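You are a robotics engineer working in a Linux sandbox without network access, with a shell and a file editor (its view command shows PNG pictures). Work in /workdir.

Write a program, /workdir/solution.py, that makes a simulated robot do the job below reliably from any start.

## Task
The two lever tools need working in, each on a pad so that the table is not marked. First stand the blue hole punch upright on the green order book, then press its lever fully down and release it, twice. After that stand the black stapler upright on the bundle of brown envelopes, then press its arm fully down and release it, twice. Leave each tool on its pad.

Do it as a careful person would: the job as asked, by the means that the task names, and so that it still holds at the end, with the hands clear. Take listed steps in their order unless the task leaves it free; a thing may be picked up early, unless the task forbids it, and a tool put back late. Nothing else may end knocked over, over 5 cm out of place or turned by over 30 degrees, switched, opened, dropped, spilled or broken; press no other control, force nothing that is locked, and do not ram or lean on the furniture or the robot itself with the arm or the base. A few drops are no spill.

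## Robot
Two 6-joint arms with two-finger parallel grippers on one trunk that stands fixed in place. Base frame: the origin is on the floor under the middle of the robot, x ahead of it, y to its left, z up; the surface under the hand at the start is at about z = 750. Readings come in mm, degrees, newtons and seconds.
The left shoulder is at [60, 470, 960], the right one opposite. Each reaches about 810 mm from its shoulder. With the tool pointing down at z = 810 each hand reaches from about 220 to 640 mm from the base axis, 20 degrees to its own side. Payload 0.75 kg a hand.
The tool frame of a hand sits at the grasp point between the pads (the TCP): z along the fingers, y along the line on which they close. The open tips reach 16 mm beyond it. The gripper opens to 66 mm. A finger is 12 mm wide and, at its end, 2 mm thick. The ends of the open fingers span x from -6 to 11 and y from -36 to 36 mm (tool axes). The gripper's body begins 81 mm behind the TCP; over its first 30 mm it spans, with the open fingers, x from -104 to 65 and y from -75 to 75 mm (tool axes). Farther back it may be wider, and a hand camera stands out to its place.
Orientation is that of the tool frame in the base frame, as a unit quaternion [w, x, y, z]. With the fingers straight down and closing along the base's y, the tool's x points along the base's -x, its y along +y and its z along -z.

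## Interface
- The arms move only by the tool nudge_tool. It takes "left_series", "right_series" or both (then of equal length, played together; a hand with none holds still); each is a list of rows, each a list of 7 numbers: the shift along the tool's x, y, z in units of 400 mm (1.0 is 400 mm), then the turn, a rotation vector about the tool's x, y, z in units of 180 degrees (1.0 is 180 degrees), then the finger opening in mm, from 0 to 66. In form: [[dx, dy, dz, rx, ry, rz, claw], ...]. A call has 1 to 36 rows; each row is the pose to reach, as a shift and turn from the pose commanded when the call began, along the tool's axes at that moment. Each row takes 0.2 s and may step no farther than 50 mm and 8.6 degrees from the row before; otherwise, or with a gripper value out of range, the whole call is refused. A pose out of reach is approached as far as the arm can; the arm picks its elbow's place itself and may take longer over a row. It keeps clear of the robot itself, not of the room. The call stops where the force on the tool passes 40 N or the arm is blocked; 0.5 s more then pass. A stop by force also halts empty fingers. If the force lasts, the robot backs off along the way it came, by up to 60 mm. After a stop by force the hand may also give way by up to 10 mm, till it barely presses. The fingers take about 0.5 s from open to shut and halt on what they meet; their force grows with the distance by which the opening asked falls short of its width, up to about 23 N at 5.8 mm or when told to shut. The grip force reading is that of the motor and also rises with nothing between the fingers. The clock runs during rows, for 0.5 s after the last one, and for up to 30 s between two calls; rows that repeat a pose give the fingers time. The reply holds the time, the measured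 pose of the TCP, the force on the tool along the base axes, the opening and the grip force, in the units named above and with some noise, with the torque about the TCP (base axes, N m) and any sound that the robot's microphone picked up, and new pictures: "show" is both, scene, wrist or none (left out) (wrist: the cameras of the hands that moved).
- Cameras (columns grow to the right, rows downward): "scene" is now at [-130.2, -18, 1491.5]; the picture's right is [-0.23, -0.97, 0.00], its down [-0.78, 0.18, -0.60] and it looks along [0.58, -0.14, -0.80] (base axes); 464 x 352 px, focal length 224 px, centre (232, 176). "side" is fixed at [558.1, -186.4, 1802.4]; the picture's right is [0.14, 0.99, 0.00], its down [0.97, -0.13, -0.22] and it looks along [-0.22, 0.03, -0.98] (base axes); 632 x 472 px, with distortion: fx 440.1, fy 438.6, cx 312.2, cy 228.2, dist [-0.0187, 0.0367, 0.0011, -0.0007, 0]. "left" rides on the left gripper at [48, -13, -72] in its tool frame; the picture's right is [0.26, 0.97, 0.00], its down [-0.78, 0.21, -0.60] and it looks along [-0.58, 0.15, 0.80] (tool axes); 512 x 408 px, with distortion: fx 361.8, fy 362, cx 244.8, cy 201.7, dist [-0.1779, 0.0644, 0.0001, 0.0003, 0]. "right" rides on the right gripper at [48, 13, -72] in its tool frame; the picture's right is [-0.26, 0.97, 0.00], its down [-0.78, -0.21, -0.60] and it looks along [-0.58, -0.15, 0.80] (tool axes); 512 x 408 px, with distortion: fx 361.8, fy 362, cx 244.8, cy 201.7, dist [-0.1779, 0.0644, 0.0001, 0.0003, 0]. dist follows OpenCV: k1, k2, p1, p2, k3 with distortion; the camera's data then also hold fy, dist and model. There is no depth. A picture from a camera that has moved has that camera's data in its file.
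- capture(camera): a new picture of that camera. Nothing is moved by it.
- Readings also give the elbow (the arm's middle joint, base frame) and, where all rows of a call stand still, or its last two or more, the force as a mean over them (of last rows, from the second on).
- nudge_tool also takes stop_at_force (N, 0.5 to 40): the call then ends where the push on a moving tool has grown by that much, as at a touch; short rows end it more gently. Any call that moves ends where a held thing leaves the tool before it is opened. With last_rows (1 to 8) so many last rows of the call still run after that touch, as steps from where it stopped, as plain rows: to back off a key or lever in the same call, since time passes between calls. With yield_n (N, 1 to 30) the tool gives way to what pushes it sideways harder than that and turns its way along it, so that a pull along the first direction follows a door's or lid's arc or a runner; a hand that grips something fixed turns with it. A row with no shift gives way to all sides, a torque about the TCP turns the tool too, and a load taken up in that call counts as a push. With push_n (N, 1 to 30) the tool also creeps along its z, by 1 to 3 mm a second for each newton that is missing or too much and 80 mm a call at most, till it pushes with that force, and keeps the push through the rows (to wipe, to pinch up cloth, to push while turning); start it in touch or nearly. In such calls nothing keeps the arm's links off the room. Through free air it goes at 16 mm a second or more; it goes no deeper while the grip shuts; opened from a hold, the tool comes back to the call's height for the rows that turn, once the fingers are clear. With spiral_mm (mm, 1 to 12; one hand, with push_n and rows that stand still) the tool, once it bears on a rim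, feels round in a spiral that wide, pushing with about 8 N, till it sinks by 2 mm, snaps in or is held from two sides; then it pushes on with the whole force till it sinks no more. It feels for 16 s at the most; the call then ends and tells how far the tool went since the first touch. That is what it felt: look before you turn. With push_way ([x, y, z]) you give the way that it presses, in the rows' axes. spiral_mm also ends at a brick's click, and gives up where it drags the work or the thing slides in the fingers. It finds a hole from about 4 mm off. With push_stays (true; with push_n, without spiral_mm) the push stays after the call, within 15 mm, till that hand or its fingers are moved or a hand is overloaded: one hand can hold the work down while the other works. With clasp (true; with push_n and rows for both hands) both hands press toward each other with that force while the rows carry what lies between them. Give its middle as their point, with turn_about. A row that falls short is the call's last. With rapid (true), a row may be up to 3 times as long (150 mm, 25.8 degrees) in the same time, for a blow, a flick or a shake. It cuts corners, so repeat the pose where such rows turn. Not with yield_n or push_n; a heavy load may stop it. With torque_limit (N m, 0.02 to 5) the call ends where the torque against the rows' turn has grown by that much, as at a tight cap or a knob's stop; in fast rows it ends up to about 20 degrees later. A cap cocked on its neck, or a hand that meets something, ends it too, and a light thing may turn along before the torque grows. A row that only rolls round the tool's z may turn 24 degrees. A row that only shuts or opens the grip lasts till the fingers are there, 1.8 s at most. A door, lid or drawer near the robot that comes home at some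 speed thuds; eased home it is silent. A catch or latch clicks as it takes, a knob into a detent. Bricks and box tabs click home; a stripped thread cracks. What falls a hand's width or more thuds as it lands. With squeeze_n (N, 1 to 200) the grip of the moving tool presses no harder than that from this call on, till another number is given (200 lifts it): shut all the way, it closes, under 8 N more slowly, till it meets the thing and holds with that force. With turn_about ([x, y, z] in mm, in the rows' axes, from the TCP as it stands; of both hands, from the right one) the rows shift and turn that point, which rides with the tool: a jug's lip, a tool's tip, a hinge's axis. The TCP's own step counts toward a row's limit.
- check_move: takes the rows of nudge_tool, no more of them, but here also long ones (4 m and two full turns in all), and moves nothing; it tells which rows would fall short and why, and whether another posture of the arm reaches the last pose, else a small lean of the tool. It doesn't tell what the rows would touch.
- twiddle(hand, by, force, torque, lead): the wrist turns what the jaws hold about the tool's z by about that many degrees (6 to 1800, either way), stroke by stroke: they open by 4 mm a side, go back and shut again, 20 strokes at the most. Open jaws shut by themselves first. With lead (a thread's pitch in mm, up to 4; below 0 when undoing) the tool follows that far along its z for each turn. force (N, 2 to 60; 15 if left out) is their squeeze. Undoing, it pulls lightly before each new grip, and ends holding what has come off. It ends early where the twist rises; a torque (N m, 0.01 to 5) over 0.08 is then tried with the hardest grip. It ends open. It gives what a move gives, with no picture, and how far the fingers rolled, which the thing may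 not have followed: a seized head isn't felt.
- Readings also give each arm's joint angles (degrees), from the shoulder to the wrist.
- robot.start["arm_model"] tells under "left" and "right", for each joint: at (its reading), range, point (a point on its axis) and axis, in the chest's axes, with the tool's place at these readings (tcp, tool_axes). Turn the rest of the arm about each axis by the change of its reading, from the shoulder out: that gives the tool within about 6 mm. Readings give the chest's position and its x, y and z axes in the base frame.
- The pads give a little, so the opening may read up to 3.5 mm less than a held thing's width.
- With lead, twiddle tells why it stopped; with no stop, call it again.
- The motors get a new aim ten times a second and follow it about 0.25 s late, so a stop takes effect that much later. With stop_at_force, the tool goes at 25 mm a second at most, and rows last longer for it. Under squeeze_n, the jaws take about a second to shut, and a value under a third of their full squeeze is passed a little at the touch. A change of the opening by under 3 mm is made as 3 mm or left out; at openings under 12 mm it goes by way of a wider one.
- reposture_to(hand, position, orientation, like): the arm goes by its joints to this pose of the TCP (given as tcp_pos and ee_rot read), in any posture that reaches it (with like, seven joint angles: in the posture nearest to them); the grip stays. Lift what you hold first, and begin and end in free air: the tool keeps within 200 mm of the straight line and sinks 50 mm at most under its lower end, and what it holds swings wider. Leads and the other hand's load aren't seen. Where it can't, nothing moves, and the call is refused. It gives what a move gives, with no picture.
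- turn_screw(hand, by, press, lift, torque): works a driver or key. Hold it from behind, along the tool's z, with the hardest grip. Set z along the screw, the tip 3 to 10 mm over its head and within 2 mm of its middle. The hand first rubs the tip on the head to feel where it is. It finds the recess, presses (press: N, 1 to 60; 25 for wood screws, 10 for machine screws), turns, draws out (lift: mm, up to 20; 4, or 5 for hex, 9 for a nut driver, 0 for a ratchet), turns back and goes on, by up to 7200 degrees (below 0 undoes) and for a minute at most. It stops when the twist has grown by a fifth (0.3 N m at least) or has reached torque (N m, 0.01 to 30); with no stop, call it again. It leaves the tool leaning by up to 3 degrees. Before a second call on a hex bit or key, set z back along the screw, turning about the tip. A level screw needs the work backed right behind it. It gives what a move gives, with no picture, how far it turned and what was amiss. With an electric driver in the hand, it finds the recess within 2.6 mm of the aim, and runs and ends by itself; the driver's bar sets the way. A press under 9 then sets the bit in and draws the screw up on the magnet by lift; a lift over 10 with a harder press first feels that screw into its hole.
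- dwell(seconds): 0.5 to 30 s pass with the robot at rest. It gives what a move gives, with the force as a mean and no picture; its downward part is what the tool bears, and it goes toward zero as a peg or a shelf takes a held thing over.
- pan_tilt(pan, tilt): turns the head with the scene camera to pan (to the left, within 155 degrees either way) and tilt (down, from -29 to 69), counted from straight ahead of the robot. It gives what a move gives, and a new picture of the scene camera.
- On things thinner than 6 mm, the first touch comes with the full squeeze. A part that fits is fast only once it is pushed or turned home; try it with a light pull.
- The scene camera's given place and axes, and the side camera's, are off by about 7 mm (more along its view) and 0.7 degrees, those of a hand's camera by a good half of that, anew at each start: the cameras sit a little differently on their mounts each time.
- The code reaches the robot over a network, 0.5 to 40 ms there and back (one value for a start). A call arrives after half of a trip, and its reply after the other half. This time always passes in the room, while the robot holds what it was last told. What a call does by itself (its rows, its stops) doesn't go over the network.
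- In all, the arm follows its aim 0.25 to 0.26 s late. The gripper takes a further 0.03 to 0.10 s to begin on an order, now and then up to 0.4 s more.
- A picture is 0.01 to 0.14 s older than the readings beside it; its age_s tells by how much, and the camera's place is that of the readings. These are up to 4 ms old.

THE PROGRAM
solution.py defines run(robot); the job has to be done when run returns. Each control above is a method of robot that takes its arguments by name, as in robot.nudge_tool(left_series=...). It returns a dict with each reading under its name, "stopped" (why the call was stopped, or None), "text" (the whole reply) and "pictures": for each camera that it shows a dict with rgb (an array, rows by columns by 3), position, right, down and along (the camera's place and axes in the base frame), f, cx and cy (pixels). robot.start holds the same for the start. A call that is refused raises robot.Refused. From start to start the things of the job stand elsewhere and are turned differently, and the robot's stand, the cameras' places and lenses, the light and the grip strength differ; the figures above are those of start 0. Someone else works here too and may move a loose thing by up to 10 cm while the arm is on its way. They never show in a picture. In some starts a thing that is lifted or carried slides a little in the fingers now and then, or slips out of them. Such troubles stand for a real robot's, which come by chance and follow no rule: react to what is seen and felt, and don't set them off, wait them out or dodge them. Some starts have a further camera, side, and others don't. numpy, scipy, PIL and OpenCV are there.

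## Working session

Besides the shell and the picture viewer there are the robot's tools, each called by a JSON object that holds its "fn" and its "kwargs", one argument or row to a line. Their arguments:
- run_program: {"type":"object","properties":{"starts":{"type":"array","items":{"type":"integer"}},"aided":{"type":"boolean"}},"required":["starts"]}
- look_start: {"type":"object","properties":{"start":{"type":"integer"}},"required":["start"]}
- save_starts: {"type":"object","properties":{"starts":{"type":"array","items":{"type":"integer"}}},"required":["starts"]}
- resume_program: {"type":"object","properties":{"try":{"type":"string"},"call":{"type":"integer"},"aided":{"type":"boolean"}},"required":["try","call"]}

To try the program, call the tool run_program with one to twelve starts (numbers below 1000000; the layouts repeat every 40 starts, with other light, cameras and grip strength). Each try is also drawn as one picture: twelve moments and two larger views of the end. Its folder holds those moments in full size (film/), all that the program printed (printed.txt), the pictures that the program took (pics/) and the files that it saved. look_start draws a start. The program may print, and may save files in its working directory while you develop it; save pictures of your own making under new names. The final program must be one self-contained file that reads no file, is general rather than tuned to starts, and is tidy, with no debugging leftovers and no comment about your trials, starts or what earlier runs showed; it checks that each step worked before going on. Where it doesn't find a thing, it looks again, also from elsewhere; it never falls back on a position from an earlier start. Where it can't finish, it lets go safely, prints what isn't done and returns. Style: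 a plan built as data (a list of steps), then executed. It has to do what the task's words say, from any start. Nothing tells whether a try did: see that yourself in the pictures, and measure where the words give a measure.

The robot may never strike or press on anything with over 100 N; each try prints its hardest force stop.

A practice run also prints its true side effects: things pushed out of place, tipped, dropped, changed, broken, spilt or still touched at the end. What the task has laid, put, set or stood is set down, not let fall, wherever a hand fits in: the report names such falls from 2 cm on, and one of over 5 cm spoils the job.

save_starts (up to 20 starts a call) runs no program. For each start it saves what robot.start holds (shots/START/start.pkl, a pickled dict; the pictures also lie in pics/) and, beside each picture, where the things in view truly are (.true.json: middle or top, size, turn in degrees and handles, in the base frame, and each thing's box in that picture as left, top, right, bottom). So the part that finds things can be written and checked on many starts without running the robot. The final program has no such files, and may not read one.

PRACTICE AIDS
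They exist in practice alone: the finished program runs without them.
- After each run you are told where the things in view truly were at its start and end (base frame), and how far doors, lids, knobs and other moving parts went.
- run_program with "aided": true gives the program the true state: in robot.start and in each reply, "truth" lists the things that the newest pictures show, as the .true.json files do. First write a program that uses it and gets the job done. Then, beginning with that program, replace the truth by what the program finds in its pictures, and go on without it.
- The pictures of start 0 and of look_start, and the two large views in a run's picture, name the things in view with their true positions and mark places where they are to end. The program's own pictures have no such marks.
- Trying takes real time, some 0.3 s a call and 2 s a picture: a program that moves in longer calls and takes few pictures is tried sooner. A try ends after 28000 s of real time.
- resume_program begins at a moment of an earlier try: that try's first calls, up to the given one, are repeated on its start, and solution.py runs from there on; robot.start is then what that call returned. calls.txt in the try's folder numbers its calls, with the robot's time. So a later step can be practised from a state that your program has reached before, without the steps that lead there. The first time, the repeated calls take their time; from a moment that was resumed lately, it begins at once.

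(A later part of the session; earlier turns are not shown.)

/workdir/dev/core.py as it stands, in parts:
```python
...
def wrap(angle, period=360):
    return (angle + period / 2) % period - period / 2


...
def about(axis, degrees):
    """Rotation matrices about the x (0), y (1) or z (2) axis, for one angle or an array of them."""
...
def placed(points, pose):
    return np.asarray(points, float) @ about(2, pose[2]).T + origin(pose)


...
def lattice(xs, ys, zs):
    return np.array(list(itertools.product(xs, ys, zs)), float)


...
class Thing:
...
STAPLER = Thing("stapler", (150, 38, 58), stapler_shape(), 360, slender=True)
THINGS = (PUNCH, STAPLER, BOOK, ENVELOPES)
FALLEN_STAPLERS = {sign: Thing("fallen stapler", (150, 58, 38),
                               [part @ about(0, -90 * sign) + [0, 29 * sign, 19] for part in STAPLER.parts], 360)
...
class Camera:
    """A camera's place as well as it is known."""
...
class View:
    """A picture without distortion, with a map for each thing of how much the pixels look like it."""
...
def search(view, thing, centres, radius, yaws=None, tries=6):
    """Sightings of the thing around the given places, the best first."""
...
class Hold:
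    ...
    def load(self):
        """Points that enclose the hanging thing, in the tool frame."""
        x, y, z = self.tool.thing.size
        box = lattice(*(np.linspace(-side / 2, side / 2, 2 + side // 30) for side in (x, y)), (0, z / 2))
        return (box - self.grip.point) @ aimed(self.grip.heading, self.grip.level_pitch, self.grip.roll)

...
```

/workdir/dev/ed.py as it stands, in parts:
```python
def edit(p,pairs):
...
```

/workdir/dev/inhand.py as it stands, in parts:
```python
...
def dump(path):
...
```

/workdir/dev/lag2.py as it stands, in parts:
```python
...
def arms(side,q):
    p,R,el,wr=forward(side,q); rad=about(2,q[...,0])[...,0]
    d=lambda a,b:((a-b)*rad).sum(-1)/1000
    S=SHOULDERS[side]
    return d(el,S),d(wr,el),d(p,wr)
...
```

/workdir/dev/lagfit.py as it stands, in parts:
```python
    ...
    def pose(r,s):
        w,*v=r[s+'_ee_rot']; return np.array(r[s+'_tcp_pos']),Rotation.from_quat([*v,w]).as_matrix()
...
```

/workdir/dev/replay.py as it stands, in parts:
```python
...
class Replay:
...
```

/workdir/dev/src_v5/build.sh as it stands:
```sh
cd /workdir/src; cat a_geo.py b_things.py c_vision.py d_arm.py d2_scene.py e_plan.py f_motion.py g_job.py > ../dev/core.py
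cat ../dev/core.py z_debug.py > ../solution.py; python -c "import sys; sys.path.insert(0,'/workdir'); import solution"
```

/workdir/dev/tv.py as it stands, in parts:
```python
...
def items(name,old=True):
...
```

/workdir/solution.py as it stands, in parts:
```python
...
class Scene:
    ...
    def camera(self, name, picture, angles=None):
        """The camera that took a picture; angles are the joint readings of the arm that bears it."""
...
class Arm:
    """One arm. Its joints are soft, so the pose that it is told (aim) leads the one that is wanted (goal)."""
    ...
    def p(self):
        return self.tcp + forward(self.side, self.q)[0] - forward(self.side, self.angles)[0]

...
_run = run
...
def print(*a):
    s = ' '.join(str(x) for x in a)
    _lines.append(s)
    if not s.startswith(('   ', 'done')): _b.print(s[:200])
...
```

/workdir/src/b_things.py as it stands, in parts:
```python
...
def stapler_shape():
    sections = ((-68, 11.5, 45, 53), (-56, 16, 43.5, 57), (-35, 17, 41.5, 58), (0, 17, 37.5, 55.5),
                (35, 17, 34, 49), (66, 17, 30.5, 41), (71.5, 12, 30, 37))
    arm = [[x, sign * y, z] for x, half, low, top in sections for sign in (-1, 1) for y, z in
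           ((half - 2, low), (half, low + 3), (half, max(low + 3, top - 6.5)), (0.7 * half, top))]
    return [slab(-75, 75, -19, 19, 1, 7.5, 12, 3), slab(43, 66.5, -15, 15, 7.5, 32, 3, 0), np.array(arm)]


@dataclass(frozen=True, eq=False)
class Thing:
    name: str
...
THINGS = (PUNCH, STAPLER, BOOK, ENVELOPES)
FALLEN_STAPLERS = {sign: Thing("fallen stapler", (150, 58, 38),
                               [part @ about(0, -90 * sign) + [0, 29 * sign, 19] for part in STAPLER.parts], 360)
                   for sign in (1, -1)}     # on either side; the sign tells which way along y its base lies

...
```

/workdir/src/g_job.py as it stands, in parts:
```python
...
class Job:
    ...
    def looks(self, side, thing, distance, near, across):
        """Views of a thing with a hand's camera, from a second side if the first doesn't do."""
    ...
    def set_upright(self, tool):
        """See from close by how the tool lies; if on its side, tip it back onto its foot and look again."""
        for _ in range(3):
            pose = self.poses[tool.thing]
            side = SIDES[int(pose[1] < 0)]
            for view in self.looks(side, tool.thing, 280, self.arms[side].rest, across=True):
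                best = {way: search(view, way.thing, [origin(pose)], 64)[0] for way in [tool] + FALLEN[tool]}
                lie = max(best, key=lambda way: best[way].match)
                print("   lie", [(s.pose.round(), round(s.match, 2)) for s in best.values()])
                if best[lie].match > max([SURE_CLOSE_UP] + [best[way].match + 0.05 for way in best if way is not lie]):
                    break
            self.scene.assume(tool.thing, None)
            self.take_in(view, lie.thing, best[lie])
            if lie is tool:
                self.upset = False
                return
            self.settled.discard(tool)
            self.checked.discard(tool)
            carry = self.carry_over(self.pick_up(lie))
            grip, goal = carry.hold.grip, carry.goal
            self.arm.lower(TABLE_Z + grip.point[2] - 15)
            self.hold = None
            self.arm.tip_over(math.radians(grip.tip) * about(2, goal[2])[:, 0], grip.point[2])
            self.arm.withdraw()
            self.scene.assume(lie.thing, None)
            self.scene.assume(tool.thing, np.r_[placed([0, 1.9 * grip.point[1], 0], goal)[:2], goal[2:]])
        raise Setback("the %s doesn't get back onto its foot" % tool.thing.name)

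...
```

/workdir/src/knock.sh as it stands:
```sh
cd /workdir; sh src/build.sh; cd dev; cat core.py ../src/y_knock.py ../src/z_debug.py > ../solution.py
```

View /workdir/dev/m.png

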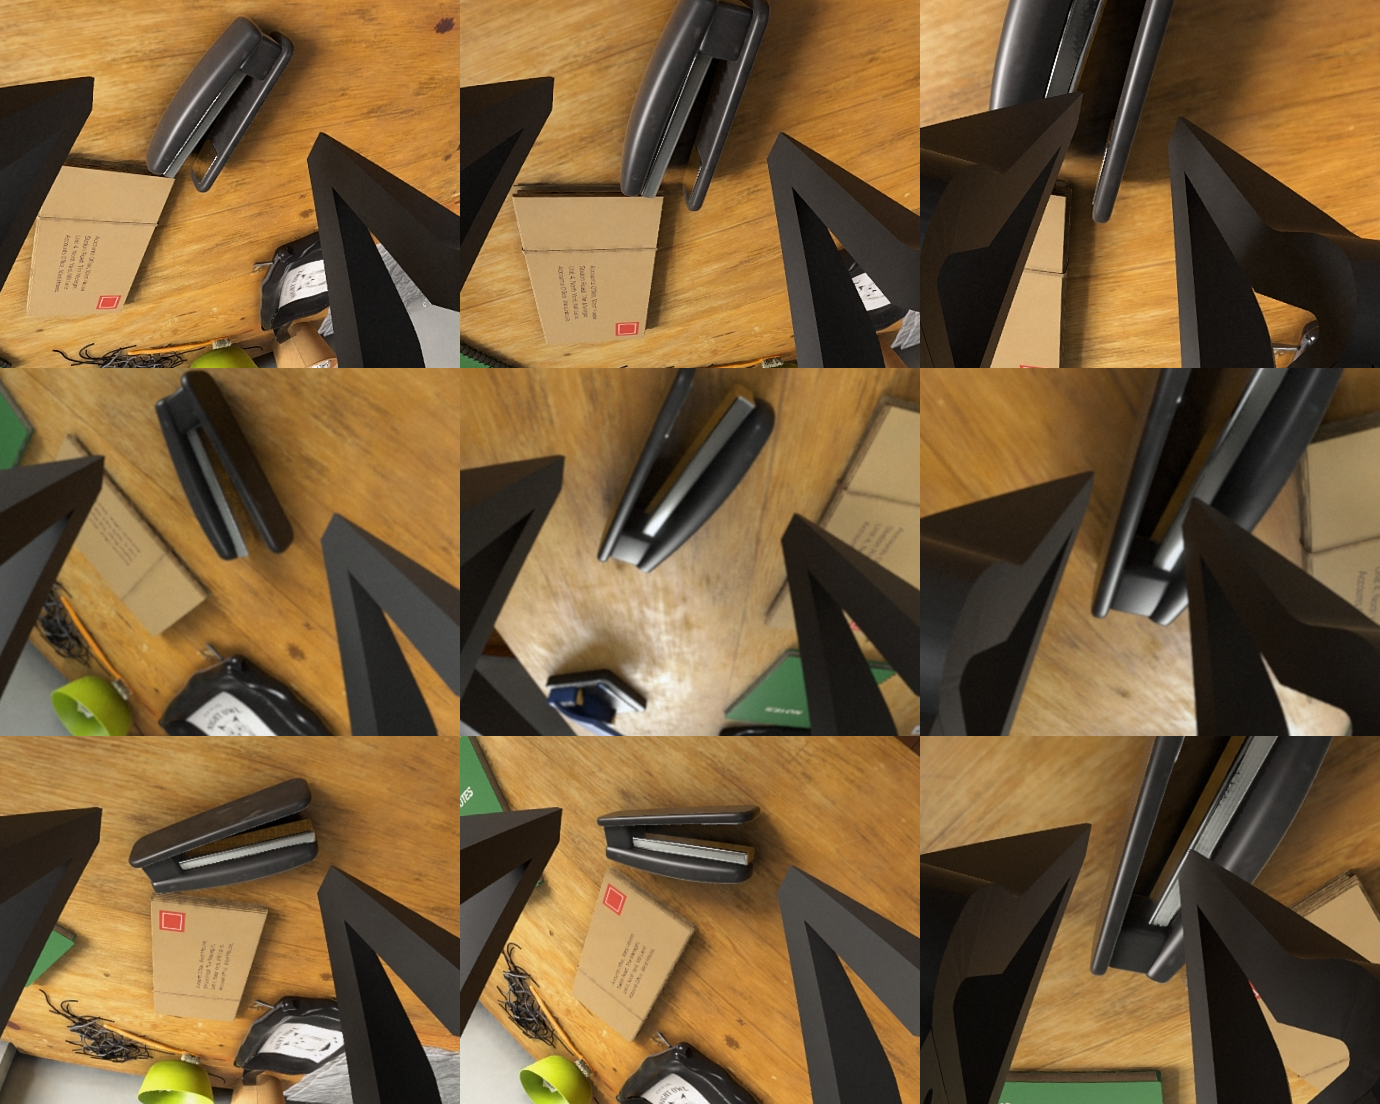

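```bash
cd /workdir/dev; cat replay.py; cat t3.py; cat ../src/d2_scene.py | head -90
```

```text
import pickle, sys, numpy as np, importlib
class Stop(Exception): pass
class Replay:
    class Refused(Exception): pass
    def __init__(s, run, upto=10**9):
        s.log = pickle.load(open('/workdir/runs/%s/log.pkl' % run, 'rb')); s.start = s.log[0][2]; s.i = 0; s.upto = upto
    def __getattr__(s, name):
        def call(**kw):
            s.i += 1
            if s.i > s.upto or s.i >= len(s.log): raise Stop()
            n, k, rep = s.log[s.i]
            if n != name: print('DIVERGED', s.i, n, name); raise Stop()
            if isinstance(rep, str): raise s.Refused(rep)
            return rep
        return call
def replay(core, run, upto, quiet=True):
    if quiet: core.print = lambda *a: None
    r = Replay(run, upto); job = core.Job(r)
    try:
        for step in core.PLAN: core.attempt(job, *step)
    except Stop: pass
    return job
import core
from replay import *
for run in ('028_start1107','028_start1086'):
    core.print=lambda *a: print(*a) if not str(a[0]).startswith('  ') else None
    r=Replay(run); core.run(r); print(r.i, len(r.log)-1)


# ---------------------------------------------------------------- keeping track

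def robust_solution(groups, weights, certain):
    """Least squares over weighted groups of equations (rows, values), in which a group that disagrees loses its say."""
    for tolerance in (16, 8, 4, 4, 4, 4):
        rows, values = (np.concatenate([certain[k]] + [w * group[k] for w, group in zip(weights, groups)])
                        for k in (0, 1))
        covariance = np.linalg.inv(rows.T @ rows)
        solution = covariance @ (rows.T @ values)
        weights = np.array([1 / (1 + ((a @ solution - b) ** 2).mean() / tolerance) for a, b in groups])
    return solution, covariance


class Scene:
    """Where the things are, and how the robot is off its readings: both are solved from all sightings together.

    The robot's faults are the shift and turn (radians) of each camera on its mount and the offsets of the joints.
    """
    FAULTS = {"scene": slice(0, 6), "left": slice(6, 18), "right": slice(18, 30)}
    USUAL = np.r_[4, 4, 6, [0.008] * 3, np.tile([2.5, 2.5, 4, 0.005, 0.005, 0.005, 1, 0.5, 0.6, 2.7, 1.5, 2.5], 2)]
    JITTER = np.diag(np.r_[1, 1, 0.5, [1] * 3, [0.003] * 3] ** 2)       # of a sighting's reading, beyond its spread
    CREEP = np.array([1, 1, 0.5])       # of a thing that seems to stay put between two sightings

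    def __init__(self):
        self.poses = {}
        self.faults, self.covariance = np.zeros(len(self.USUAL)), np.diag(self.USUAL ** 2)
        self.records = []               # thing, sighting, and the number of its previous sighting in that place
        self.latest = {}                # the number of the last sighting of each thing that has been left alone since

    def joint_offsets(self, side):
        return self.faults[self.FAULTS[side]][6:]

    def camera(self, name, picture, angles=None):
        """The camera that took a picture; angles are the joint readings of the arm that bears it."""
        u, _, vt = np.linalg.svd(np.c_[picture["right"], picture["down"], picture["along"]])

        def place(faults):
            own = faults[self.FAULTS[name]]
            eye, axes = picture["position"] + u @ vt @ own[:3], u @ vt @ from_rotvec(own[3:6])
            if angles is None:
                return eye, axes
            (p0, p1), (R0, R1), _, _ = forward(name, np.array([angles, angles + own[6:]]))
            return p1 + R1 @ R0.T @ (eye - p0), R1 @ R0.T @ axes

        eye, axes = place(self.faults)
        nudged = [place(self.faults + nudge) for nudge in 1e-4 * np.eye(len(self.faults))]
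        slope = np.array([np.r_[e - eye, to_rotvec(a @ axes.T)] for e, a in nudged]).T / 1e-4
        doubt = slope @ self.covariance @ slope.T + 4 * self.JITTER[3:, 3:]
        return Camera(eye, axes, slope, slope @ self.faults, doubt)

    def assume(self, thing, pose):
        """Take a thing to be at a pose where it hasn't been sighted; None if its place is unknown."""
        self.latest.pop(thing, None)
        self.poses.pop(thing, None)
        if pose is not None:
            self.poses[thing] = pose

    def learn(self, thing, sighting):
        """Add a sighting, and solve anew."""
        stayed = thing in self.latest and same_place(self.records[self.latest[thing]][1].pose, sighting.pose, 70)
        self.records.append((thing, sighting, self.latest[thing] if stayed else None))
        self.latest[thing] = len(self.records) - 1
        count = len(self.faults)
        unknowns = np.eye(count + 3 * len(self.records))        # the faults, then a correction to each sighted pose
        faults, corrections = unknowns[:count], unknowns[count:].reshape(len(self.records), 3, -1)
        groups, weights = [], []
        for correction, (_, now, previous) in zip(corrections, self.records):
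            whiten = np.linalg.inv(np.linalg.cholesky(16 * now.spread + self.JITTER))
            groups.append((whiten @ np.vstack([correction, now.camera.slope @ faults]),
                           whiten @ (now.reading - np.r_[now.pose[:3], -now.camera.allowed])))
            weights.append(1)
            if previous is not None:
                x, y, yaw, _ = self.records[previous][1].pose - now.pose
                gap = [x, y, wrap(yaw, 180)] / self.CREEP
                groups.append(((correction - corrections[previous]) / self.CREEP[:, None], gap))
                weights.append(1 / max(1, np.linalg.norm(gap)))     # a wide gap may mean that the thing was moved
        solution, covariance = robust_solution(groups, weights, (faults / self.USUAL[:, None], np.zeros(count)))
        self.faults, self.covariance = solution[:count], covariance[:count, :count]
        for sighted, number in self.latest.items():
            self.poses[sighted] = self.records[number][1].pose + np.r_[corrections[number] @ solution, 0]
```

```bash
cd /workdir/dev; cp ../solution.py knock031.py; cat > fb.py <<'EOF'
# collect hand views with the stapler's truth from harness runs
import sys, pickle, importlib, glob, os, numpy as np
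from replay import *
from multiprocessing import Pool
def one(a):
    mod, run = a
    core = importlib.import_module(mod); core.print = lambda *a: None
    r = Replay(run); out = []
    view0 = core.Arm.view
    def view(self, scene):
        v = view0(self, scene)
        t = [t for t in r.log[r.i][2].get('truth') or [] if t['name'] == 'stapler']
        if t: out.append(dict(run=run, call=r.i, truth=t[0], pic=r.log[r.i][2]['pictures'][self.side], cam=v.camera.__dict__.copy(), arm=(self.width, self.p, self.R)))
        return v
    core.Arm.view = view
    try: core._run(r)
    except Stop: pass
    core.Arm.view = view0
    return out
if __name__ == '__main__':
    mod, pre = sys.argv[1:3]
    runs = [os.path.basename(d) for d in sorted(glob.glob('../runs/%s_*' % pre))]
    with Pool(4) as p: res = sum(p.map(one, [(mod, r) for r in runs]), [])
    pickle.dump(res, open('fb_%s.pkl' % pre, 'wb')); print(len(res)); print(res[0]['truth'])
EOF
nproc; OMP_NUM_THREADS=1 python fb.py knock031 031
```

```text
2
59
{'name': 'stapler', 'centre': [430.0, 253.0, 766.0], 'size': [150.0, 38.0, 32.0], 'yaw': 152.0, 'tilt': 0, 'foot_top_z': [750.0, 782.0]}
```

```bash
cd /workdir/dev; cat > fb2.py <<'EOF'
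import sys, pickle, numpy as np, core, types, glob
from core import *
np.set_printoptions(suppress=True, linewidth=200, legacy='1.25')
data = sum((pickle.load(open(f,'rb')) for f in sorted(glob.glob('fb_*.pkl'))), [])
def mk(extra):
    return {s: Thing("fallen stapler", (150, 58, 38), [p @ about(0, -90 * s) + [0, 29 * s, 19] for p in STAPLER.parts + extra], 360) for s in (1, -1)}
variants = {'plain': mk([]), 'web': mk([np.vstack([lattice((-64,), (-9, 9), (7, 45)), lattice((45,), (-9, 9), (7, 33))])]),
            'web4': mk([np.vstack([lattice((-55,), (-4, 4), (7, 45)), lattice((45,), (-4, 4), (7, 33))])])}
for d in data:
    t = d['truth']
    if t['tilt'] < 60 and (d['call'] % 3 or t['centre'][2] > 770): continue
    cam = Camera(**d['cam']); w, p, R = d['arm']
    v = View(d['pic'], lambda: cam, types.SimpleNamespace(width=w, p=p, R=R))
    c = np.r_[t['centre'][:2], 750]
    up = search(v, STAPLER, [c], 64)[0]
    line = '%s %3d t%2d d%3d up %.2f' % (d['run'][-4:], d['call'], t['tilt'], np.linalg.norm(cam.eye - c), up.match)
    for name, var in variants.items():
        ms = []
        for s, th in var.items():
            v.evidence[th] = v.evidence[STAPLER]
            ms.append(search(v, th, [c], 64)[0])
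        b = max(ms, key=lambda m: m.match); s = list(var)[ms.index(b)]
        err = placed([0, 13 * s, 0], b.pose)[:2] - c[:2]
        line += ' | %s %.2f %.2f' % (name, ms[0].match, ms[1].match) + (' %s %d' % (err.round(), wrap(b.pose[2] - t['yaw'])) if t['tilt'] > 60 else '')
    print(line)
EOF
OMP_NUM_THREADS=1 python fb2.py
```

```text
Traceback (most recent call last):
  File "/workdir/dev/fb2.py", line 22, in <module>
    b = max(ms, key=lambda m: m.match); s = list(var)[ms.index(b)]
                                                      ~~~~~~~~^^^
  File "<string>", line 17, in __eq__
ValueError: The truth value of an array with more than one element is ambiguous. Use a.any() or a.all()
```

```bash
cd /workdir/dev; sed -i 's/s = list(var)\[ms.index(b)\]/s = 1 if b is ms[0] else -1/' fb2.py; OMP_NUM_THREADS=1 python fb2.py | sed 's/\. / /g; s/\.\]/]/g; s/  */ /g'
```

```text
1123 24 t 0 d140 up 0.53 | plain 0.27 0.32 | web 0.32 0.39 | web4 0.31 0.37
1123 60 t91 d307 up 0.39 | plain 0.28 0.45 [1 2] 1 | web 0.42 0.66 [1 2] 1 | web4 0.40 0.65 [1 2] 1
1123 63 t91 d336 up 0.34 | plain 0.26 0.45 [-1 -6] 0 | web 0.41 0.58 [-1 -5] 0 | web4 0.42 0.51 [ 4 -8] 0
1123 66 t91 d245 up 0.33 | plain 0.22 0.38 [ 0 -1] 1 | web 0.35 0.58 [ 0 -1] 1 | web4 0.34 0.55 [ 0 -0] 1
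1123 73 t91 d161 up 0.32 | plain 0.29 0.32 [-3 -1] 0 | web 0.36 0.43 [-3 -1] 0 | web4 0.33 0.41 [-3 -1] 0
1123 117 t 0 d151 up 0.58 | plain 0.24 0.26 | web 0.31 0.31 | web4 0.31 0.30
1127 9 t 0 d335 up 0.23 | plain 0.23 0.25 | web 0.23 0.25 | web4 0.23 0.25
1127 12 t 0 d337 up 0.74 | plain 0.35 0.44 | web 0.44 0.58 | web4 0.41 0.56
1127 15 t 0 d247 up 0.56 | plain 0.17 0.17 | web 0.32 0.34 | web4 0.22 0.32
1127 27 t 0 d247 up 0.55 | plain 0.18 0.15 | web 0.17 0.30 | web4 0.17 0.31
1127 67 t91 d294 up 0.39 | plain 0.43 0.55 [9 2] 1 | web 0.37 0.53 [6 4] 1 | web4 0.36 0.55 [7 3] 1
1127 70 t91 d325 up 0.40 | plain 0.42 0.55 [10 1] 1 | web 0.39 0.55 [7 3] 1 | web4 0.37 0.57 [7 2] 1
1127 73 t91 d239 up 0.32 | plain 0.37 0.42 [4 3] 1 | web 0.37 0.56 [5 4] 1 | web4 0.47 0.53 [4 3] 1
1127 80 t91 d164 up 0.24 | plain 0.13 0.12 [-53 -33] 153 | web 0.20 0.14 [23 -6] -12 | web4 0.18 0.12 [-53 -33] 153
1127 86 t91 d216 up 0.39 | plain 0.32 0.45 [9 2] 0 | web 0.38 0.47 [4 6] 0 | web4 0.36 0.44 [4 6] 0
1127 89 t91 d244 up 0.34 | plain 0.42 0.56 [1 6] 0 | web 0.45 0.71 [2 4] 0 | web4 0.40 0.70 [2 4] 0
1127 96 t91 d167 up 0.30 | plain 0.21 0.36 [6 8] 0 | web 0.29 0.46 [7 6] 0 | web4 0.27 0.44 [7 6] 0
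1127 135 t 0 d152 up 0.18 | plain 0.15 0.22 | web 0.23 0.28 | web4 0.24 0.28
1127 147 t 0 d153 up 0.30 | plain 0.15 0.14 | web 0.24 0.27 | web4 0.23 0.26
1131 9 t 0 d252 up 0.00 | plain 0.00 0.00 | web 0.00 0.00 | web4 0.00 0.00
1131 12 t 0 d342 up 0.53 | plain 0.32 0.23 | web 0.46 0.32 | web4 0.44 0.32
1131 15 t 0 d244 up 0.75 | plain 0.24 0.19 | web 0.38 0.40 | web4 0.34 0.34
1131 54 t91 d293 up 0.46 | plain 0.46 0.58 [10 9] 0 | web 0.40 0.65 [9 8] 0 | web4 0.41 0.64 [9 8] 0
1131 57 t91 d329 up 0.40 | plain 0.25 0.37 [13 4] 1 | web 0.39 0.46 [14 3] 1 | web4 0.30 0.43 [13 4] 1
1131 60 t91 d240 up 0.31 | plain 0.44 0.54 [3 9] 0 | web 0.40 0.68 [3 7] 0 | web4 0.47 0.63 [3 9] 0
1131 67 t91 d166 up 0.21 | plain 0.27 0.43 [5 8] 0 | web 0.31 0.47 [ 6 10] 1 | web4 0.27 0.44 [ 7 10] 1
1131 96 t 0 d295 up 0.79 | plain 0.29 0.30 | web 0.44 0.46 | web4 0.42 0.43
1131 99 t 0 d347 up 0.57 | plain 0.34 0.29 | web 0.50 0.35 | web4 0.48 0.34
1131 102 t 0 d246 up 0.77 | plain 0.22 0.22 | web 0.37 0.37 | web4 0.35 0.33
1134 9 t 0 d300 up 0.00 | plain 0.00 0.00 | web 0.00 0.00 | web4 0.00 0.00
1134 12 t 0 d346 up 0.84 | plain 0.36 0.29 | web 0.54 0.46 | web4 0.53 0.43
1134 15 t 0 d253 up 0.69 | plain 0.18 0.20 | web 0.33 0.30 | web4 0.31 0.29
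1134 21 t 0 d164 up 0.62 | plain 0.15 0.18 | web 0.27 0.25 | web4 0.30 0.25
1134 56 t91 d293 up 0.47 | plain 0.57 0.45 [10 7] 0 | web 0.53 0.41 [6 7] -1 | web4 0.54 0.37 [8 7] -1
1134 59 t91 d322 up 0.36 | plain 0.61 0.45 [11 6] -1 | web 0.50 0.35 [7 7] 0 | web4 0.51 0.33 [9 6] 0
1134 62 t91 d236 up 0.20 | plain 0.48 0.29 [8 9] 0 | web 0.69 0.43 [10 9] 0 | web4 0.66 0.41 [10 9] 0
1134 69 t91 d156 up 0.13 | plain 0.48 0.24 [9 5] 0 | web 0.50 0.24 [14 4] 0 | web4 0.49 0.24 [13 -1] 0
1134 105 t 0 d233 up 0.82 | plain 0.42 0.33 | web 0.60 0.49 | web4 0.58 0.48
```

```bash
cd /workdir/dev; python - <<'EOF'
from ed import edit
edit('b_things.py', [
('''@dataclass(frozen=True, eq=False)
class Thing:''', '''def fallen_stapler_shape(sign):
    """On its side, with its base that way along y. Shadow and the magazine fill the gap under its arm."""
    gap = np.vstack([lattice((-64,), (-9, 9), (7, 45)), lattice((45,), (-9, 9), (7, 33))])
    return [part @ about(0, -90 * sign) + [0, 29 * sign, 19] for part in stapler_shape() + [gap]]


@dataclass(frozen=True, eq=False)
class Thing:'''),
(('FALLEN_STAPLERS = {sign', 'which way along y its base lies'), 'FALLEN_STAPLERS = {sign: Thing("fallen stapler", (150, 58, 38), fallen_stapler_shape(sign), 360) for sign in (1, -1)}'),
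])
edit('g_job.py', [("self.looks(side, tool.thing, 280, self.arms[side].rest, across=True)", "self.looks(side, tool.thing, 235, self.arms[side].rest, across=True)"),
("[best[way].match + 0.05 for way", "[best[way].match + 0.08 for way")])
EOF
cat ed.py; grep -n -A3 'FALLEN_STAPLERS = ' ../src/b_things.py; sh ../src/knock.sh; cd ..; python -c "import solution"
```

```text
def edit(p,pairs):
    p='/workdir/src/'+p; s=open(p).read()
    for a,b in pairs:
        if isinstance(a,tuple):
            i=s.index(a[0]); j=s.index(a[1],i) if a[1] else len(s); s=s[:i]+b+s[j:]
        else:
            assert s.count(a)==1,(p,a,s.count(a)); s=s.replace(a,b)
    open(p,'w').write(s)
60:FALLEN_STAPLERS = {sign: Thing("fallen stapler", (150, 58, 38), fallen_stapler_shape(sign), 360) for sign in (1, -1)}which way along y its base lies
61-
62-
63-@dataclass(frozen=True, eq=False)Traceback (most recent call last):
  File "<string>", line 1, in <module>
    import sys; sys.path.insert(0,'/workdir'); import solution
                                               ^^^^^^^^^^^^^^^
  File "/workdir/solution.py", line 149
    FALLEN_STAPLERS = {sign: Thing("fallen stapler", (150, 58, 38), fallen_stapler_shape(sign), 360) for sign in (1, -1)}which way along y its base lies
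                                                                                                                         ^^^^^
SyntaxError: invalid syntax
Traceback (most recent call last):
  File "<string>", line 1, in <module>
    import solution
  File "/workdir/solution.py", line 149
    FALLEN_STAPLERS = {sign: Thing("fallen stapler", (150, 58, 38), fallen_stapler_shape(sign), 360) for sign in (1, -1)}which way along y its base lies
                                                                                                                         ^^^^^
SyntaxError: invalid syntax
```

```bash
cd /workdir; sed -i 's/}which way along y its base lies/}/' src/b_things.py; sh src/knock.sh; python -c "import solution" && echo ok; cp solution.py dev/knock032.py
```

```text
ok
```

{"fn": "run_program", "kwargs": {
  "starts": [1121,1122,1125,1128,1130,1133,1136,1139,1142,1146],
  "aided": true
}}

```text
start 1121: the program ran to its end; ended at 327 s after 190 calls; force stops 0; side effects: none; picture: runs/032_start1121/film.png
truly, at the start (base frame, mm): hole punch middle [284.0, -199.0, 769.0], turned 144.0 degrees; order book middle [616.0, -172.0, 756.0], turned 80.0 degrees; hole punch lever middle [290.0, -191.0, 808.0], turned to -0.0 degrees (shut 0.0, open 16.0); stapler middle [455.0, 76.0, 766.0], turned 79.0 degrees; bundle of envelopes middle [602.0, 127.0, 757.0], turned -110.0 degrees; stapler arm middle [455.0, 77.0, 791.0], turned to -0.0 degrees (shut 0.0, open 9.0); wave pouch middle [622.0, -381.0, 759.0], its own corners [[505.0, -310.0, 762.0], [509.0, -456.0, 766.0], [552.0, -477.0, 762.0], [806.0, -368.0, 762.0]], 96% lying open
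truly, at the end (base frame, mm): hole punch middle [284.0, -199.0, 769.0], turned 144.0 degrees; order book middle [616.0, -172.0, 756.0], turned 80.0 degrees; hole punch lever middle [290.0, -191.0, 808.0], turned to -0.0 degrees (shut 0.0, open 16.0); stapler middle [603.0, 125.0, 780.0], turned 107.0 degrees; bundle of envelopes middle [603.0, 126.0, 757.0], turned -110.0 degrees; stapler arm middle [603.0, 127.0, 805.0], turned to -0.0 degrees (shut 0.0, open 9.0); tag cord middle [751.0, 20.0, 751.0]; owl pouch middle [708.0, 363.0, 759.0], its own corners [[598.0, 442.0, 759.0], [591.0, 298.0, 769.0], [624.0, 274.0, 750.0], [891.0, 360.0, 762.0]], 97% lying open; tag cord middle [763.0, 33.0, 753.0]; tag cord middle [762.0, -1.0, 751.0]; tag cord middle [782.0, 32.0, 754.0]; tag cord middle [783.0, 31.0, 752.0]; tag cord middle [796.0, 42.0, 755.0]; tag cord middle [798.0, 55.0, 752.0]; toothbrush middle [809.0, 154.0, 758.0], turned 70.0 degrees; tag cord middle [798.0, 41.0, 757.0]
truly, parts that move: hole punch lever turns from 0 (shut) to 16 (open) degrees: -0 at the start, -0 to -0 on the way, -0 at the end; stapler arm turns from 0 (shut) to 9 (open) degrees: -0 at the start, -0 to 1.4 on the way, -0 at the end
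setback (stand the stapler on the envelopes): knocked
setback (stand the stapler on the envelopes): the stapler isn't seen where it was

start 1122: the program ran to its end; ended at 294 s after 185 calls; force stops 0; side effects: none; picture: runs/032_start1122/film.png
truly, at the start (base frame, mm): hole punch middle [421.0, -212.0, 769.0], turned -25.0 degrees; order book middle [647.0, -204.0, 756.0], turned 176.0 degrees; hole punch lever middle [417.0, -222.0, 808.0], turned to -0.0 degrees (shut 0.0, open 16.0); stapler middle [381.0, 222.0, 766.0], turned -72.0 degrees; bundle of envelopes middle [570.0, 44.0, 757.0], turned 75.0 degrees; stapler arm middle [381.0, 221.0, 791.0], turned to -0.0 degrees (shut 0.0, open 9.0)
truly, at the end (base frame, mm): hole punch middle [421.0, -212.0, 769.0], turned -25.0 degrees; order book middle [647.0, -204.0, 756.0], turned 176.0 degrees; hole punch lever middle [417.0, -222.0, 808.0], turned to -0.0 degrees (shut 0.0, open 16.0); stapler middle [573.0, 41.0, 780.0], turned -74.0 degrees; bundle of envelopes middle [570.0, 43.0, 757.0], turned 76.0 degrees; stapler arm middle [573.0, 40.0, 805.0], turned to -0.0 degrees (shut 0.0, open 9.0); tag cord middle [751.0, -30.0, 751.0]; tag cord middle [763.0, -17.0, 753.0]; tag cord middle [762.0, -51.0, 751.0]; tag cord middle [782.0, -18.0, 754.0]; tag cord middle [783.0, -19.0, 752.0]; tag cord middle [796.0, -8.0, 755.0]; tag cord middle [798.0, -9.0, 757.0]; tag cord middle [814.0, 10.0, 753.0]; tag cord middle [822.0, 37.0, 758.0]; owl pouch middle [708.0, 313.0, 759.0], its own corners [[598.0, 392.0, 759.0], [591.0, 248.0, 769.0], [624.0, 224.0, 750.0], [891.0, 310.0, 762.0]], 97% lying open
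truly, parts that move: hole punch lever turns from 0 (shut) to 16 (open) degrees: -0 at the start, -0 to -0 on the way, -0 at the end; stapler arm turns from 0 (shut) to 9 (open) degrees: -0 at the start, -0 to 5.5 on the way, -0 at the end
setback (stand the stapler on the envelopes): knocked
setback (stand the stapler on the envelopes): stopped in row 4 (left hand): the held thing left the tool; the commanded pose is now the measured one

start 1125: the program ran to its end; ended at 219 s after 143 calls; force stops 0; side effects: none; picture: runs/032_start1125/film.png
truly, at the start (base frame, mm): hole punch middle [325.0, -350.0, 769.0], turned 8.0 degrees; order book middle [639.0, -282.0, 756.0], turned 87.0 degrees; hole punch lever middle [326.0, -360.0, 808.0], turned to -0.0 degrees (shut 0.0, open 16.0); stapler middle [282.0, -52.0, 766.0], turned 91.0 degrees; bundle of envelopes middle [553.0, 25.0, 757.0], turned 67.0 degrees; stapler arm middle [282.0, -51.0, 791.0], turned to -0.0 degrees (shut 0.0, open 9.0); wave pouch middle [622.0, -480.0, 759.0], its own corners [[505.0, -410.0, 762.0], [509.0, -556.0, 766.0], [552.0, -577.0, 762.0], [806.0, -467.0, 762.0]], 96% lying open
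truly, at the end (base frame, mm): hole punch middle [325.0, -350.0, 769.0], turned 8.0 degrees; order book middle [639.0, -282.0, 756.0], turned 87.0 degrees; hole punch lever middle [326.0, -360.0, 808.0], turned to -0.0 degrees (shut 0.0, open 16.0); stapler middle [552.0, 28.0, 780.0], turned 58.0 degrees; bundle of envelopes middle [553.0, 25.0, 757.0], turned 66.0 degrees; stapler arm middle [553.0, 29.0, 805.0], turned to -0.0 degrees (shut 0.0, open 9.0); tag cord middle [751.0, -80.0, 751.0]; tag cord middle [763.0, -67.0, 753.0]; tag cord middle [762.0, -101.0, 751.0]; tag cord middle [782.0, -67.0, 754.0]; tag cord middle [783.0, -69.0, 752.0]
truly, parts that move: hole punch lever turns from 0 (shut) to 16 (open) degrees: -0 at the start, -0 to -0 on the way, -0 at the end; stapler arm turns from 0 (shut) to 9 (open) degrees: -0 at the start, -0 to 3.7 on the way, -0 at the end
setback (stand the stapler on the envelopes): knocked

start 1128: the program ran to its end; ended at 175 s after 94 calls; force stops 0; side effects: none; picture: runs/032_start1128/film.png
truly, at the start (base frame, mm): hole punch middle [369.0, -114.0, 769.0], turned -166.0 degrees; order book middle [579.0, -224.0, 756.0], turned -102.0 degrees; hole punch lever middle [367.0, -104.0, 808.0], turned to -0.0 degrees (shut 0.0, open 16.0); stapler middle [380.0, 221.0, 766.0], turned -103.0 degrees; bundle of envelopes middle [577.0, -2.0, 757.0], turned 6.0 degrees; stapler arm middle [380.0, 220.0, 791.0], turned to -0.0 degrees (shut 0.0, open 9.0)
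truly, at the end (base frame, mm): hole punch middle [369.0, -114.0, 769.0], turned -166.0 degrees; order book middle [579.0, -224.0, 756.0], turned -102.0 degrees; hole punch lever middle [367.0, -104.0, 808.0], turned to -0.0 degrees (shut 0.0, open 16.0); stapler middle [577.0, -5.0, 780.0], turned 163.0 degrees; bundle of envelopes middle [577.0, -2.0, 757.0], turned 6.0 degrees; stapler arm middle [575.0, -4.0, 805.0], turned to -0.0 degrees (shut 0.0, open 9.0); owl pouch middle [708.0, 313.0, 759.0], its own corners [[597.0, 392.0, 759.0], [591.0, 248.0, 769.0], [624.0, 224.0, 750.0], [891.0, 310.0, 762.0]], 97% lying open; toothbrush middle [809.0, 105.0, 758.0], turned 70.0 degrees; tag cord middle [763.0, -17.0, 753.0]; tag cord middle [751.0, -30.0, 751.0]; tag cord middle [782.0, -17.0, 754.0]; tag cord middle [798.0, 5.0, 752.0]; tag cord middle [783.0, -19.0, 752.0]; tag cord middle [796.0, -8.0, 755.0]; tag cord middle [831.0, 93.0, 751.0]; tag cord middle [822.0, 38.0, 758.0]
truly, parts that move: hole punch lever turns from 0 (shut) to 16 (open) degrees: -0 at the start, -0 to -0 on the way, -0 at the end; stapler arm turns from 0 (shut) to 9 (open) degrees: -0 at the start, -0 to 2.4 on the way, -0 at the end
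setback (stand the stapler on the envelopes): knocked

start 1130: the program ran to its end; ended at 311 s after 183 calls; force stops 0; side effects: none; picture: runs/032_start1130/film.png
truly, at the start (base frame, mm): hole punch middle [275.0, -412.0, 769.0], turned 65.0 degrees; order book middle [568.0, -251.0, 756.0], turned 77.0 degrees; hole punch lever middle [284.0, -416.0, 808.0], turned to -0.0 degrees (shut 0.0, open 16.0); stapler middle [396.0, 170.0, 766.0], turned -17.0 degrees; bundle of envelopes middle [582.0, 16.0, 757.0], turned 80.0 degrees; stapler arm middle [397.0, 170.0, 791.0], turned to -0.0 degrees (shut 0.0, open 9.0); wave pouch middle [622.0, -481.0, 759.0], its own corners [[505.0, -410.0, 762.0], [509.0, -556.0, 766.0], [552.0, -577.0, 762.0], [806.0, -468.0, 762.0]], 96% lying open
truly, at the end (base frame, mm): hole punch middle [275.0, -412.0, 769.0], turned 65.0 degrees; order book middle [568.0, -251.0, 756.0], turned 77.0 degrees; hole punch lever middle [284.0, -416.0, 808.0], turned to -0.0 degrees (shut 0.0, open 16.0); stapler middle [592.0, 13.0, 780.0], turned -116.0 degrees; bundle of envelopes middle [583.0, 17.0, 757.0], turned 80.0 degrees; stapler arm middle [591.0, 12.0, 805.0], turned to -0.0 degrees (shut 0.0, open 9.0); tag cord middle [751.0, -80.0, 751.0]; tag cord middle [763.0, -67.0, 753.0]; tag cord middle [762.0, -101.0, 751.0]; tag cord middle [782.0, -68.0, 754.0]; tag cord middle [783.0, -69.0, 752.0]; owl pouch middle [708.0, 263.0, 759.0], its own corners [[598.0, 342.0, 759.0], [591.0, 198.0, 769.0], [624.0, 174.0, 750.0], [891.0, 260.0, 762.0]], 97% lying open; tag cord middle [796.0, -58.0, 755.0]; tag cord middle [798.0, -45.0, 752.0]; tag cord middle [798.0, -59.0, 757.0]; toothbrush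 middle [809.0, 54.0, 758.0], turned 70.0 degrees
truly, parts that move: hole punch lever turns from 0 (shut) to 16 (open) degrees: -0 at the start, -0 to -0 on the way, -0 at the end; stapler arm turns from 0 (shut) to 9 (open) degrees: -0 at the start, -0 to 3.7 on the way, -0 at the end
setback (stand the stapler on the envelopes): knocked

start 1133: the program ran to its end; ended at 407 s after 209 calls; force stops 0; side effects: none; picture: runs/032_start1133/film.png
truly, at the start (base frame, mm): hole punch middle [289.0, -214.0, 769.0], turned -83.0 degrees; order book middle [554.0, -146.0, 756.0], turned 96.0 degrees; hole punch lever middle [279.0, -215.0, 808.0], turned to -0.0 degrees (shut 0.0, open 16.0); stapler middle [317.0, 283.0, 766.0], turned -89.0 degrees; bundle of envelopes middle [490.0, 133.0, 757.0], turned 18.0 degrees; stapler arm middle [317.0, 282.0, 791.0], turned to -0.0 degrees (shut 0.0, open 9.0)
truly, at the end (base frame, mm): hole punch middle [289.0, -214.0, 769.0], turned -83.0 degrees; order book middle [554.0, -146.0, 756.0], turned 96.0 degrees; hole punch lever middle [279.0, -215.0, 808.0], turned to -0.0 degrees (shut 0.0, open 16.0); stapler middle [491.0, 133.0, 780.0], turned -162.0 degrees; bundle of envelopes middle [490.0, 133.0, 757.0], turned 18.0 degrees; stapler arm middle [489.0, 132.0, 805.0], turned to -0.0 degrees (shut 0.0, open 9.0); owl pouch middle [708.0, 363.0, 759.0], its own corners [[597.0, 442.0, 759.0], [591.0, 298.0, 769.0], [624.0, 274.0, 750.0], [891.0, 360.0, 762.0]], 97% lying open
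truly, parts that move: hole punch lever turns from 0 (shut) to 16 (open) degrees: -0 at the start, -0 to -0 on the way, -0 at the end; stapler arm turns from 0 (shut) to 9 (open) degrees: -0 at the start, -0 to 9 on the way, -0 at the end
setback (stand the stapler on the envelopes): knocked
setback (stand the stapler on the envelopes): the stapler isn't seen where it was

start 1136: the program ran to its end; ended at 415 s after 243 calls; force stops 1, the hardest at 40 N; side effects: none; picture: runs/032_start1136/film.png
truly, at the start (base frame, mm): hole punch middle [359.0, -330.0, 769.0], turned 179.0 degrees; order book middle [508.0, -79.0, 756.0], turned 89.0 degrees; hole punch lever middle [359.0, -320.0, 808.0], turned to -0.0 degrees (shut 0.0, open 16.0); stapler middle [338.0, 96.0, 766.0], turned 158.0 degrees; bundle of envelopes middle [646.0, 101.0, 757.0], turned -12.0 degrees; stapler arm middle [337.0, 96.0, 791.0], turned to -0.0 degrees (shut 0.0, open 9.0)
truly, at the end (base frame, mm): hole punch middle [359.0, -330.0, 769.0], turned 179.0 degrees; order book middle [508.0, -79.0, 756.0], turned 89.0 degrees; hole punch lever middle [359.0, -320.0, 808.0], turned to -0.0 degrees (shut 0.0, open 16.0); stapler middle [649.0, 101.0, 780.0], turned 160.0 degrees; bundle of envelopes middle [647.0, 100.0, 757.0], turned -12.0 degrees; stapler arm middle [648.0, 102.0, 805.0], turned to -0.0 degrees (shut 0.0, open 9.0); owl pouch middle [758.0, 313.0, 759.0], its own corners [[648.0, 392.0, 759.0], [641.0, 248.0, 769.0], [674.0, 224.0, 750.0], [941.0, 310.0, 762.0]], 97% lying open; toothbrush middle [859.0, 104.0, 758.0], turned 70.0 degrees; tag cord middle [881.0, 93.0, 751.0]; tag cord middle [813.0, -17.0, 753.0]; tag cord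 middle [801.0, -30.0, 751.0]; tag cord middle [872.0, 37.0, 758.0]; tag cord middle [848.0, 5.0, 752.0]; tag cord middle [832.0, -18.0, 754.0]; tag cord middle [881.0, 35.0, 758.0]; tag cord middle [846.0, -8.0, 755.0]
truly, parts that move: hole punch lever turns from 0 (shut) to 16 (open) degrees: -0 at the start, -0 to -0 on the way, -0 at the end; stapler arm turns from 0 (shut) to 9 (open) degrees: -0 at the start, -0 to 3.4 on the way, -0 at the end
setback (stand the stapler on the envelopes): knocked
setback (stand the stapler on the envelopes): stopped (left hand): the force on the tool passed its limit at 40 N (the readings are from after the stop); the commanded pose is now the measured one
setback (stand the stapler on the envelopes): the fingers missed the stapler
setback (stand the stapler on the envelopes): stopped in row 7 (left hand): the held thing left the tool; the commanded pose is now the measured one

start 1139: the program ran to its end; ended at 159 s after 96 calls; force stops 1, the hardest at 40 N; side effects: none; picture: runs/032_start1139/film.png
truly, at the start (base frame, mm): hole punch middle [287.0, -74.0, 769.0], turned 97.0 degrees; order book middle [515.0, -97.0, 756.0], turned -97.0 degrees; hole punch lever middle [297.0, -73.0, 808.0], turned to -0.0 degrees (shut 0.0, open 16.0); stapler middle [265.0, 246.0, 766.0], turned 106.0 degrees; bundle of envelopes middle [499.0, 136.0, 757.0], turned 143.0 degrees; stapler arm middle [265.0, 247.0, 791.0], turned to -0.0 degrees (shut 0.0, open 9.0)
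truly, at the end (base frame, mm): hole punch middle [287.0, -74.0, 769.0], turned 97.0 degrees; order book middle [515.0, -97.0, 756.0], turned -97.0 degrees; hole punch lever middle [297.0, -73.0, 808.0], turned to -0.0 degrees (shut 0.0, open 16.0); stapler middle [501.0, 137.0, 780.0], turned 144.0 degrees; bundle of envelopes middle [499.0, 136.0, 757.0], turned 143.0 degrees; stapler arm middle [500.0, 138.0, 805.0], turned to -0.0 degrees (shut 0.0, open 9.0)
truly, parts that move: hole punch lever turns from 0 (shut) to 16 (open) degrees: -0 at the start, -0 to -0 on the way, -0 at the end; stapler arm turns from 0 (shut) to 9 (open) degrees: -0 at the start, -0 to 9 on the way, -0 at the end
setback (stand the stapler on the envelopes): stopped in row 7 (left hand): the force on the tool passed its limit at 40 N (the readings are from after the stop); the commanded pose is now the measure

start 1142: the program ran to its end; ended at 716 s after 293 calls; force stops 0; side effects: none; picture: runs/032_start1142/film.png
truly, at the start (base frame, mm): hole punch middle [343.0, -227.0, 769.0], turned -6.0 degrees; order book middle [646.0, -198.0, 756.0], turned -106.0 degrees; hole punch lever middle [342.0, -237.0, 808.0], turned to -0.0 degrees (shut 0.0, open 16.0); stapler middle [368.0, 90.0, 766.0], turned -28.0 degrees; bundle of envelopes middle [592.0, 62.0, 757.0], turned 118.0 degrees; stapler arm middle [369.0, 89.0, 791.0], turned to -0.0 degrees (shut 0.0, open 9.0); wave pouch middle [622.0, -430.0, 759.0], its own corners [[505.0, -360.0, 762.0], [509.0, -506.0, 766.0], [552.0, -527.0, 762.0], [806.0, -417.0, 762.0]], 96% lying open
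truly, at the end (base frame, mm): hole punch middle [343.0, -227.0, 769.0], turned -6.0 degrees; order book middle [646.0, -198.0, 756.0], turned -106.0 degrees; hole punch lever middle [342.0, -237.0, 808.0], turned to -0.0 degrees (shut 0.0, open 16.0); stapler middle [591.0, 60.0, 780.0], turned 126.0 degrees; bundle of envelopes middle [593.0, 61.0, 757.0], turned 118.0 degrees; stapler arm middle [590.0, 61.0, 805.0], turned to -0.0 degrees (shut 0.0, open 9.0); tag cord middle [751.0, -30.0, 751.0]; tag cord middle [763.0, -17.0, 753.0]; tag cord middle [762.0, -51.0, 751.0]; tag cord middle [782.0, -17.0, 754.0]; tag cord middle [783.0, -19.0, 752.0]; owl pouch middle [708.0, 313.0, 759.0], its own corners [[597.0, 392.0, 759.0], [591.0, 248.0, 769.0], [624.0, 224.0, 750.0], [891.0, 310.0, 762.0]], 97% lying open; tag cord middle [796.0, -8.0, 755.0]; tag cord middle [798.0, 5.0, 752.0]; tag cord middle [798.0, -9.0, 757.0]; toothbrush middle [809.0, 105.0, 758.0], turned 70.0 degrees
truly, parts that move: hole punch lever turns from 0 (shut) to 16 (open) degrees: -0 at the start, -0 to -0 on the way, -0 at the end; stapler arm turns from 0 (shut) to 9 (open) degrees: -0 at the start, -0 to 1.4 on the way, -0 at the end
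setback (stand the stapler on the envelopes): knocked
setback (stand the stapler on the envelopes): the stapler isn't seen where it was
setback (stand the stapler on the envelopes): the stapler isn't seen where it was
setback (stand the stapler on the envelopes): the stapler isn't seen where it was

start 1146: the program ran to its end; ended at 213 s after 140 calls; force stops 0; side effects: none; picture: runs/032_start1146/film.png
truly, at the start (base frame, mm): hole punch middle [308.0, -174.0, 769.0], turned 113.0 degrees; order book middle [518.0, -189.0, 756.0], turned -93.0 degrees; hole punch lever middle [318.0, -170.0, 808.0], turned to -0.0 degrees (shut 0.0, open 16.0); stapler middle [279.0, 75.0, 766.0], turned 107.0 degrees; bundle of envelopes middle [408.0, 95.0, 757.0], turned 97.0 degrees; stapler arm middle [279.0, 76.0, 791.0], turned to -0.0 degrees (shut 0.0, open 9.0); wave pouch middle [622.0, -430.0, 759.0], its own corners [[505.0, -360.0, 762.0], [509.0, -506.0, 766.0], [552.0, -527.0, 762.0], [806.0, -417.0, 762.0]], 96% lying open
truly, at the end (base frame, mm): hole punch middle [308.0, -174.0, 769.0], turned 113.0 degrees; order book middle [518.0, -189.0, 756.0], turned -93.0 degrees; hole punch lever middle [318.0, -170.0, 808.0], turned to -0.0 degrees (shut 0.0, open 16.0); stapler middle [449.0, 93.0, 780.0], turned -82.0 degrees; bundle of envelopes middle [448.0, 91.0, 757.0], turned 97.0 degrees; stapler arm middle [449.0, 91.0, 805.0], turned to -0.0 degrees (shut 0.0, open 9.0)
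truly, parts that move: hole punch lever turns from 0 (shut) to 16 (open) degrees: -0 at the start, -0 to -0 on the way, -0 at the end; stapler arm turns from 0 (shut) to 9 (open) degrees: -0 at the start, -0 to 9 on the way, -0 at the end
setback (stand the stapler on the envelopes): knocked
```

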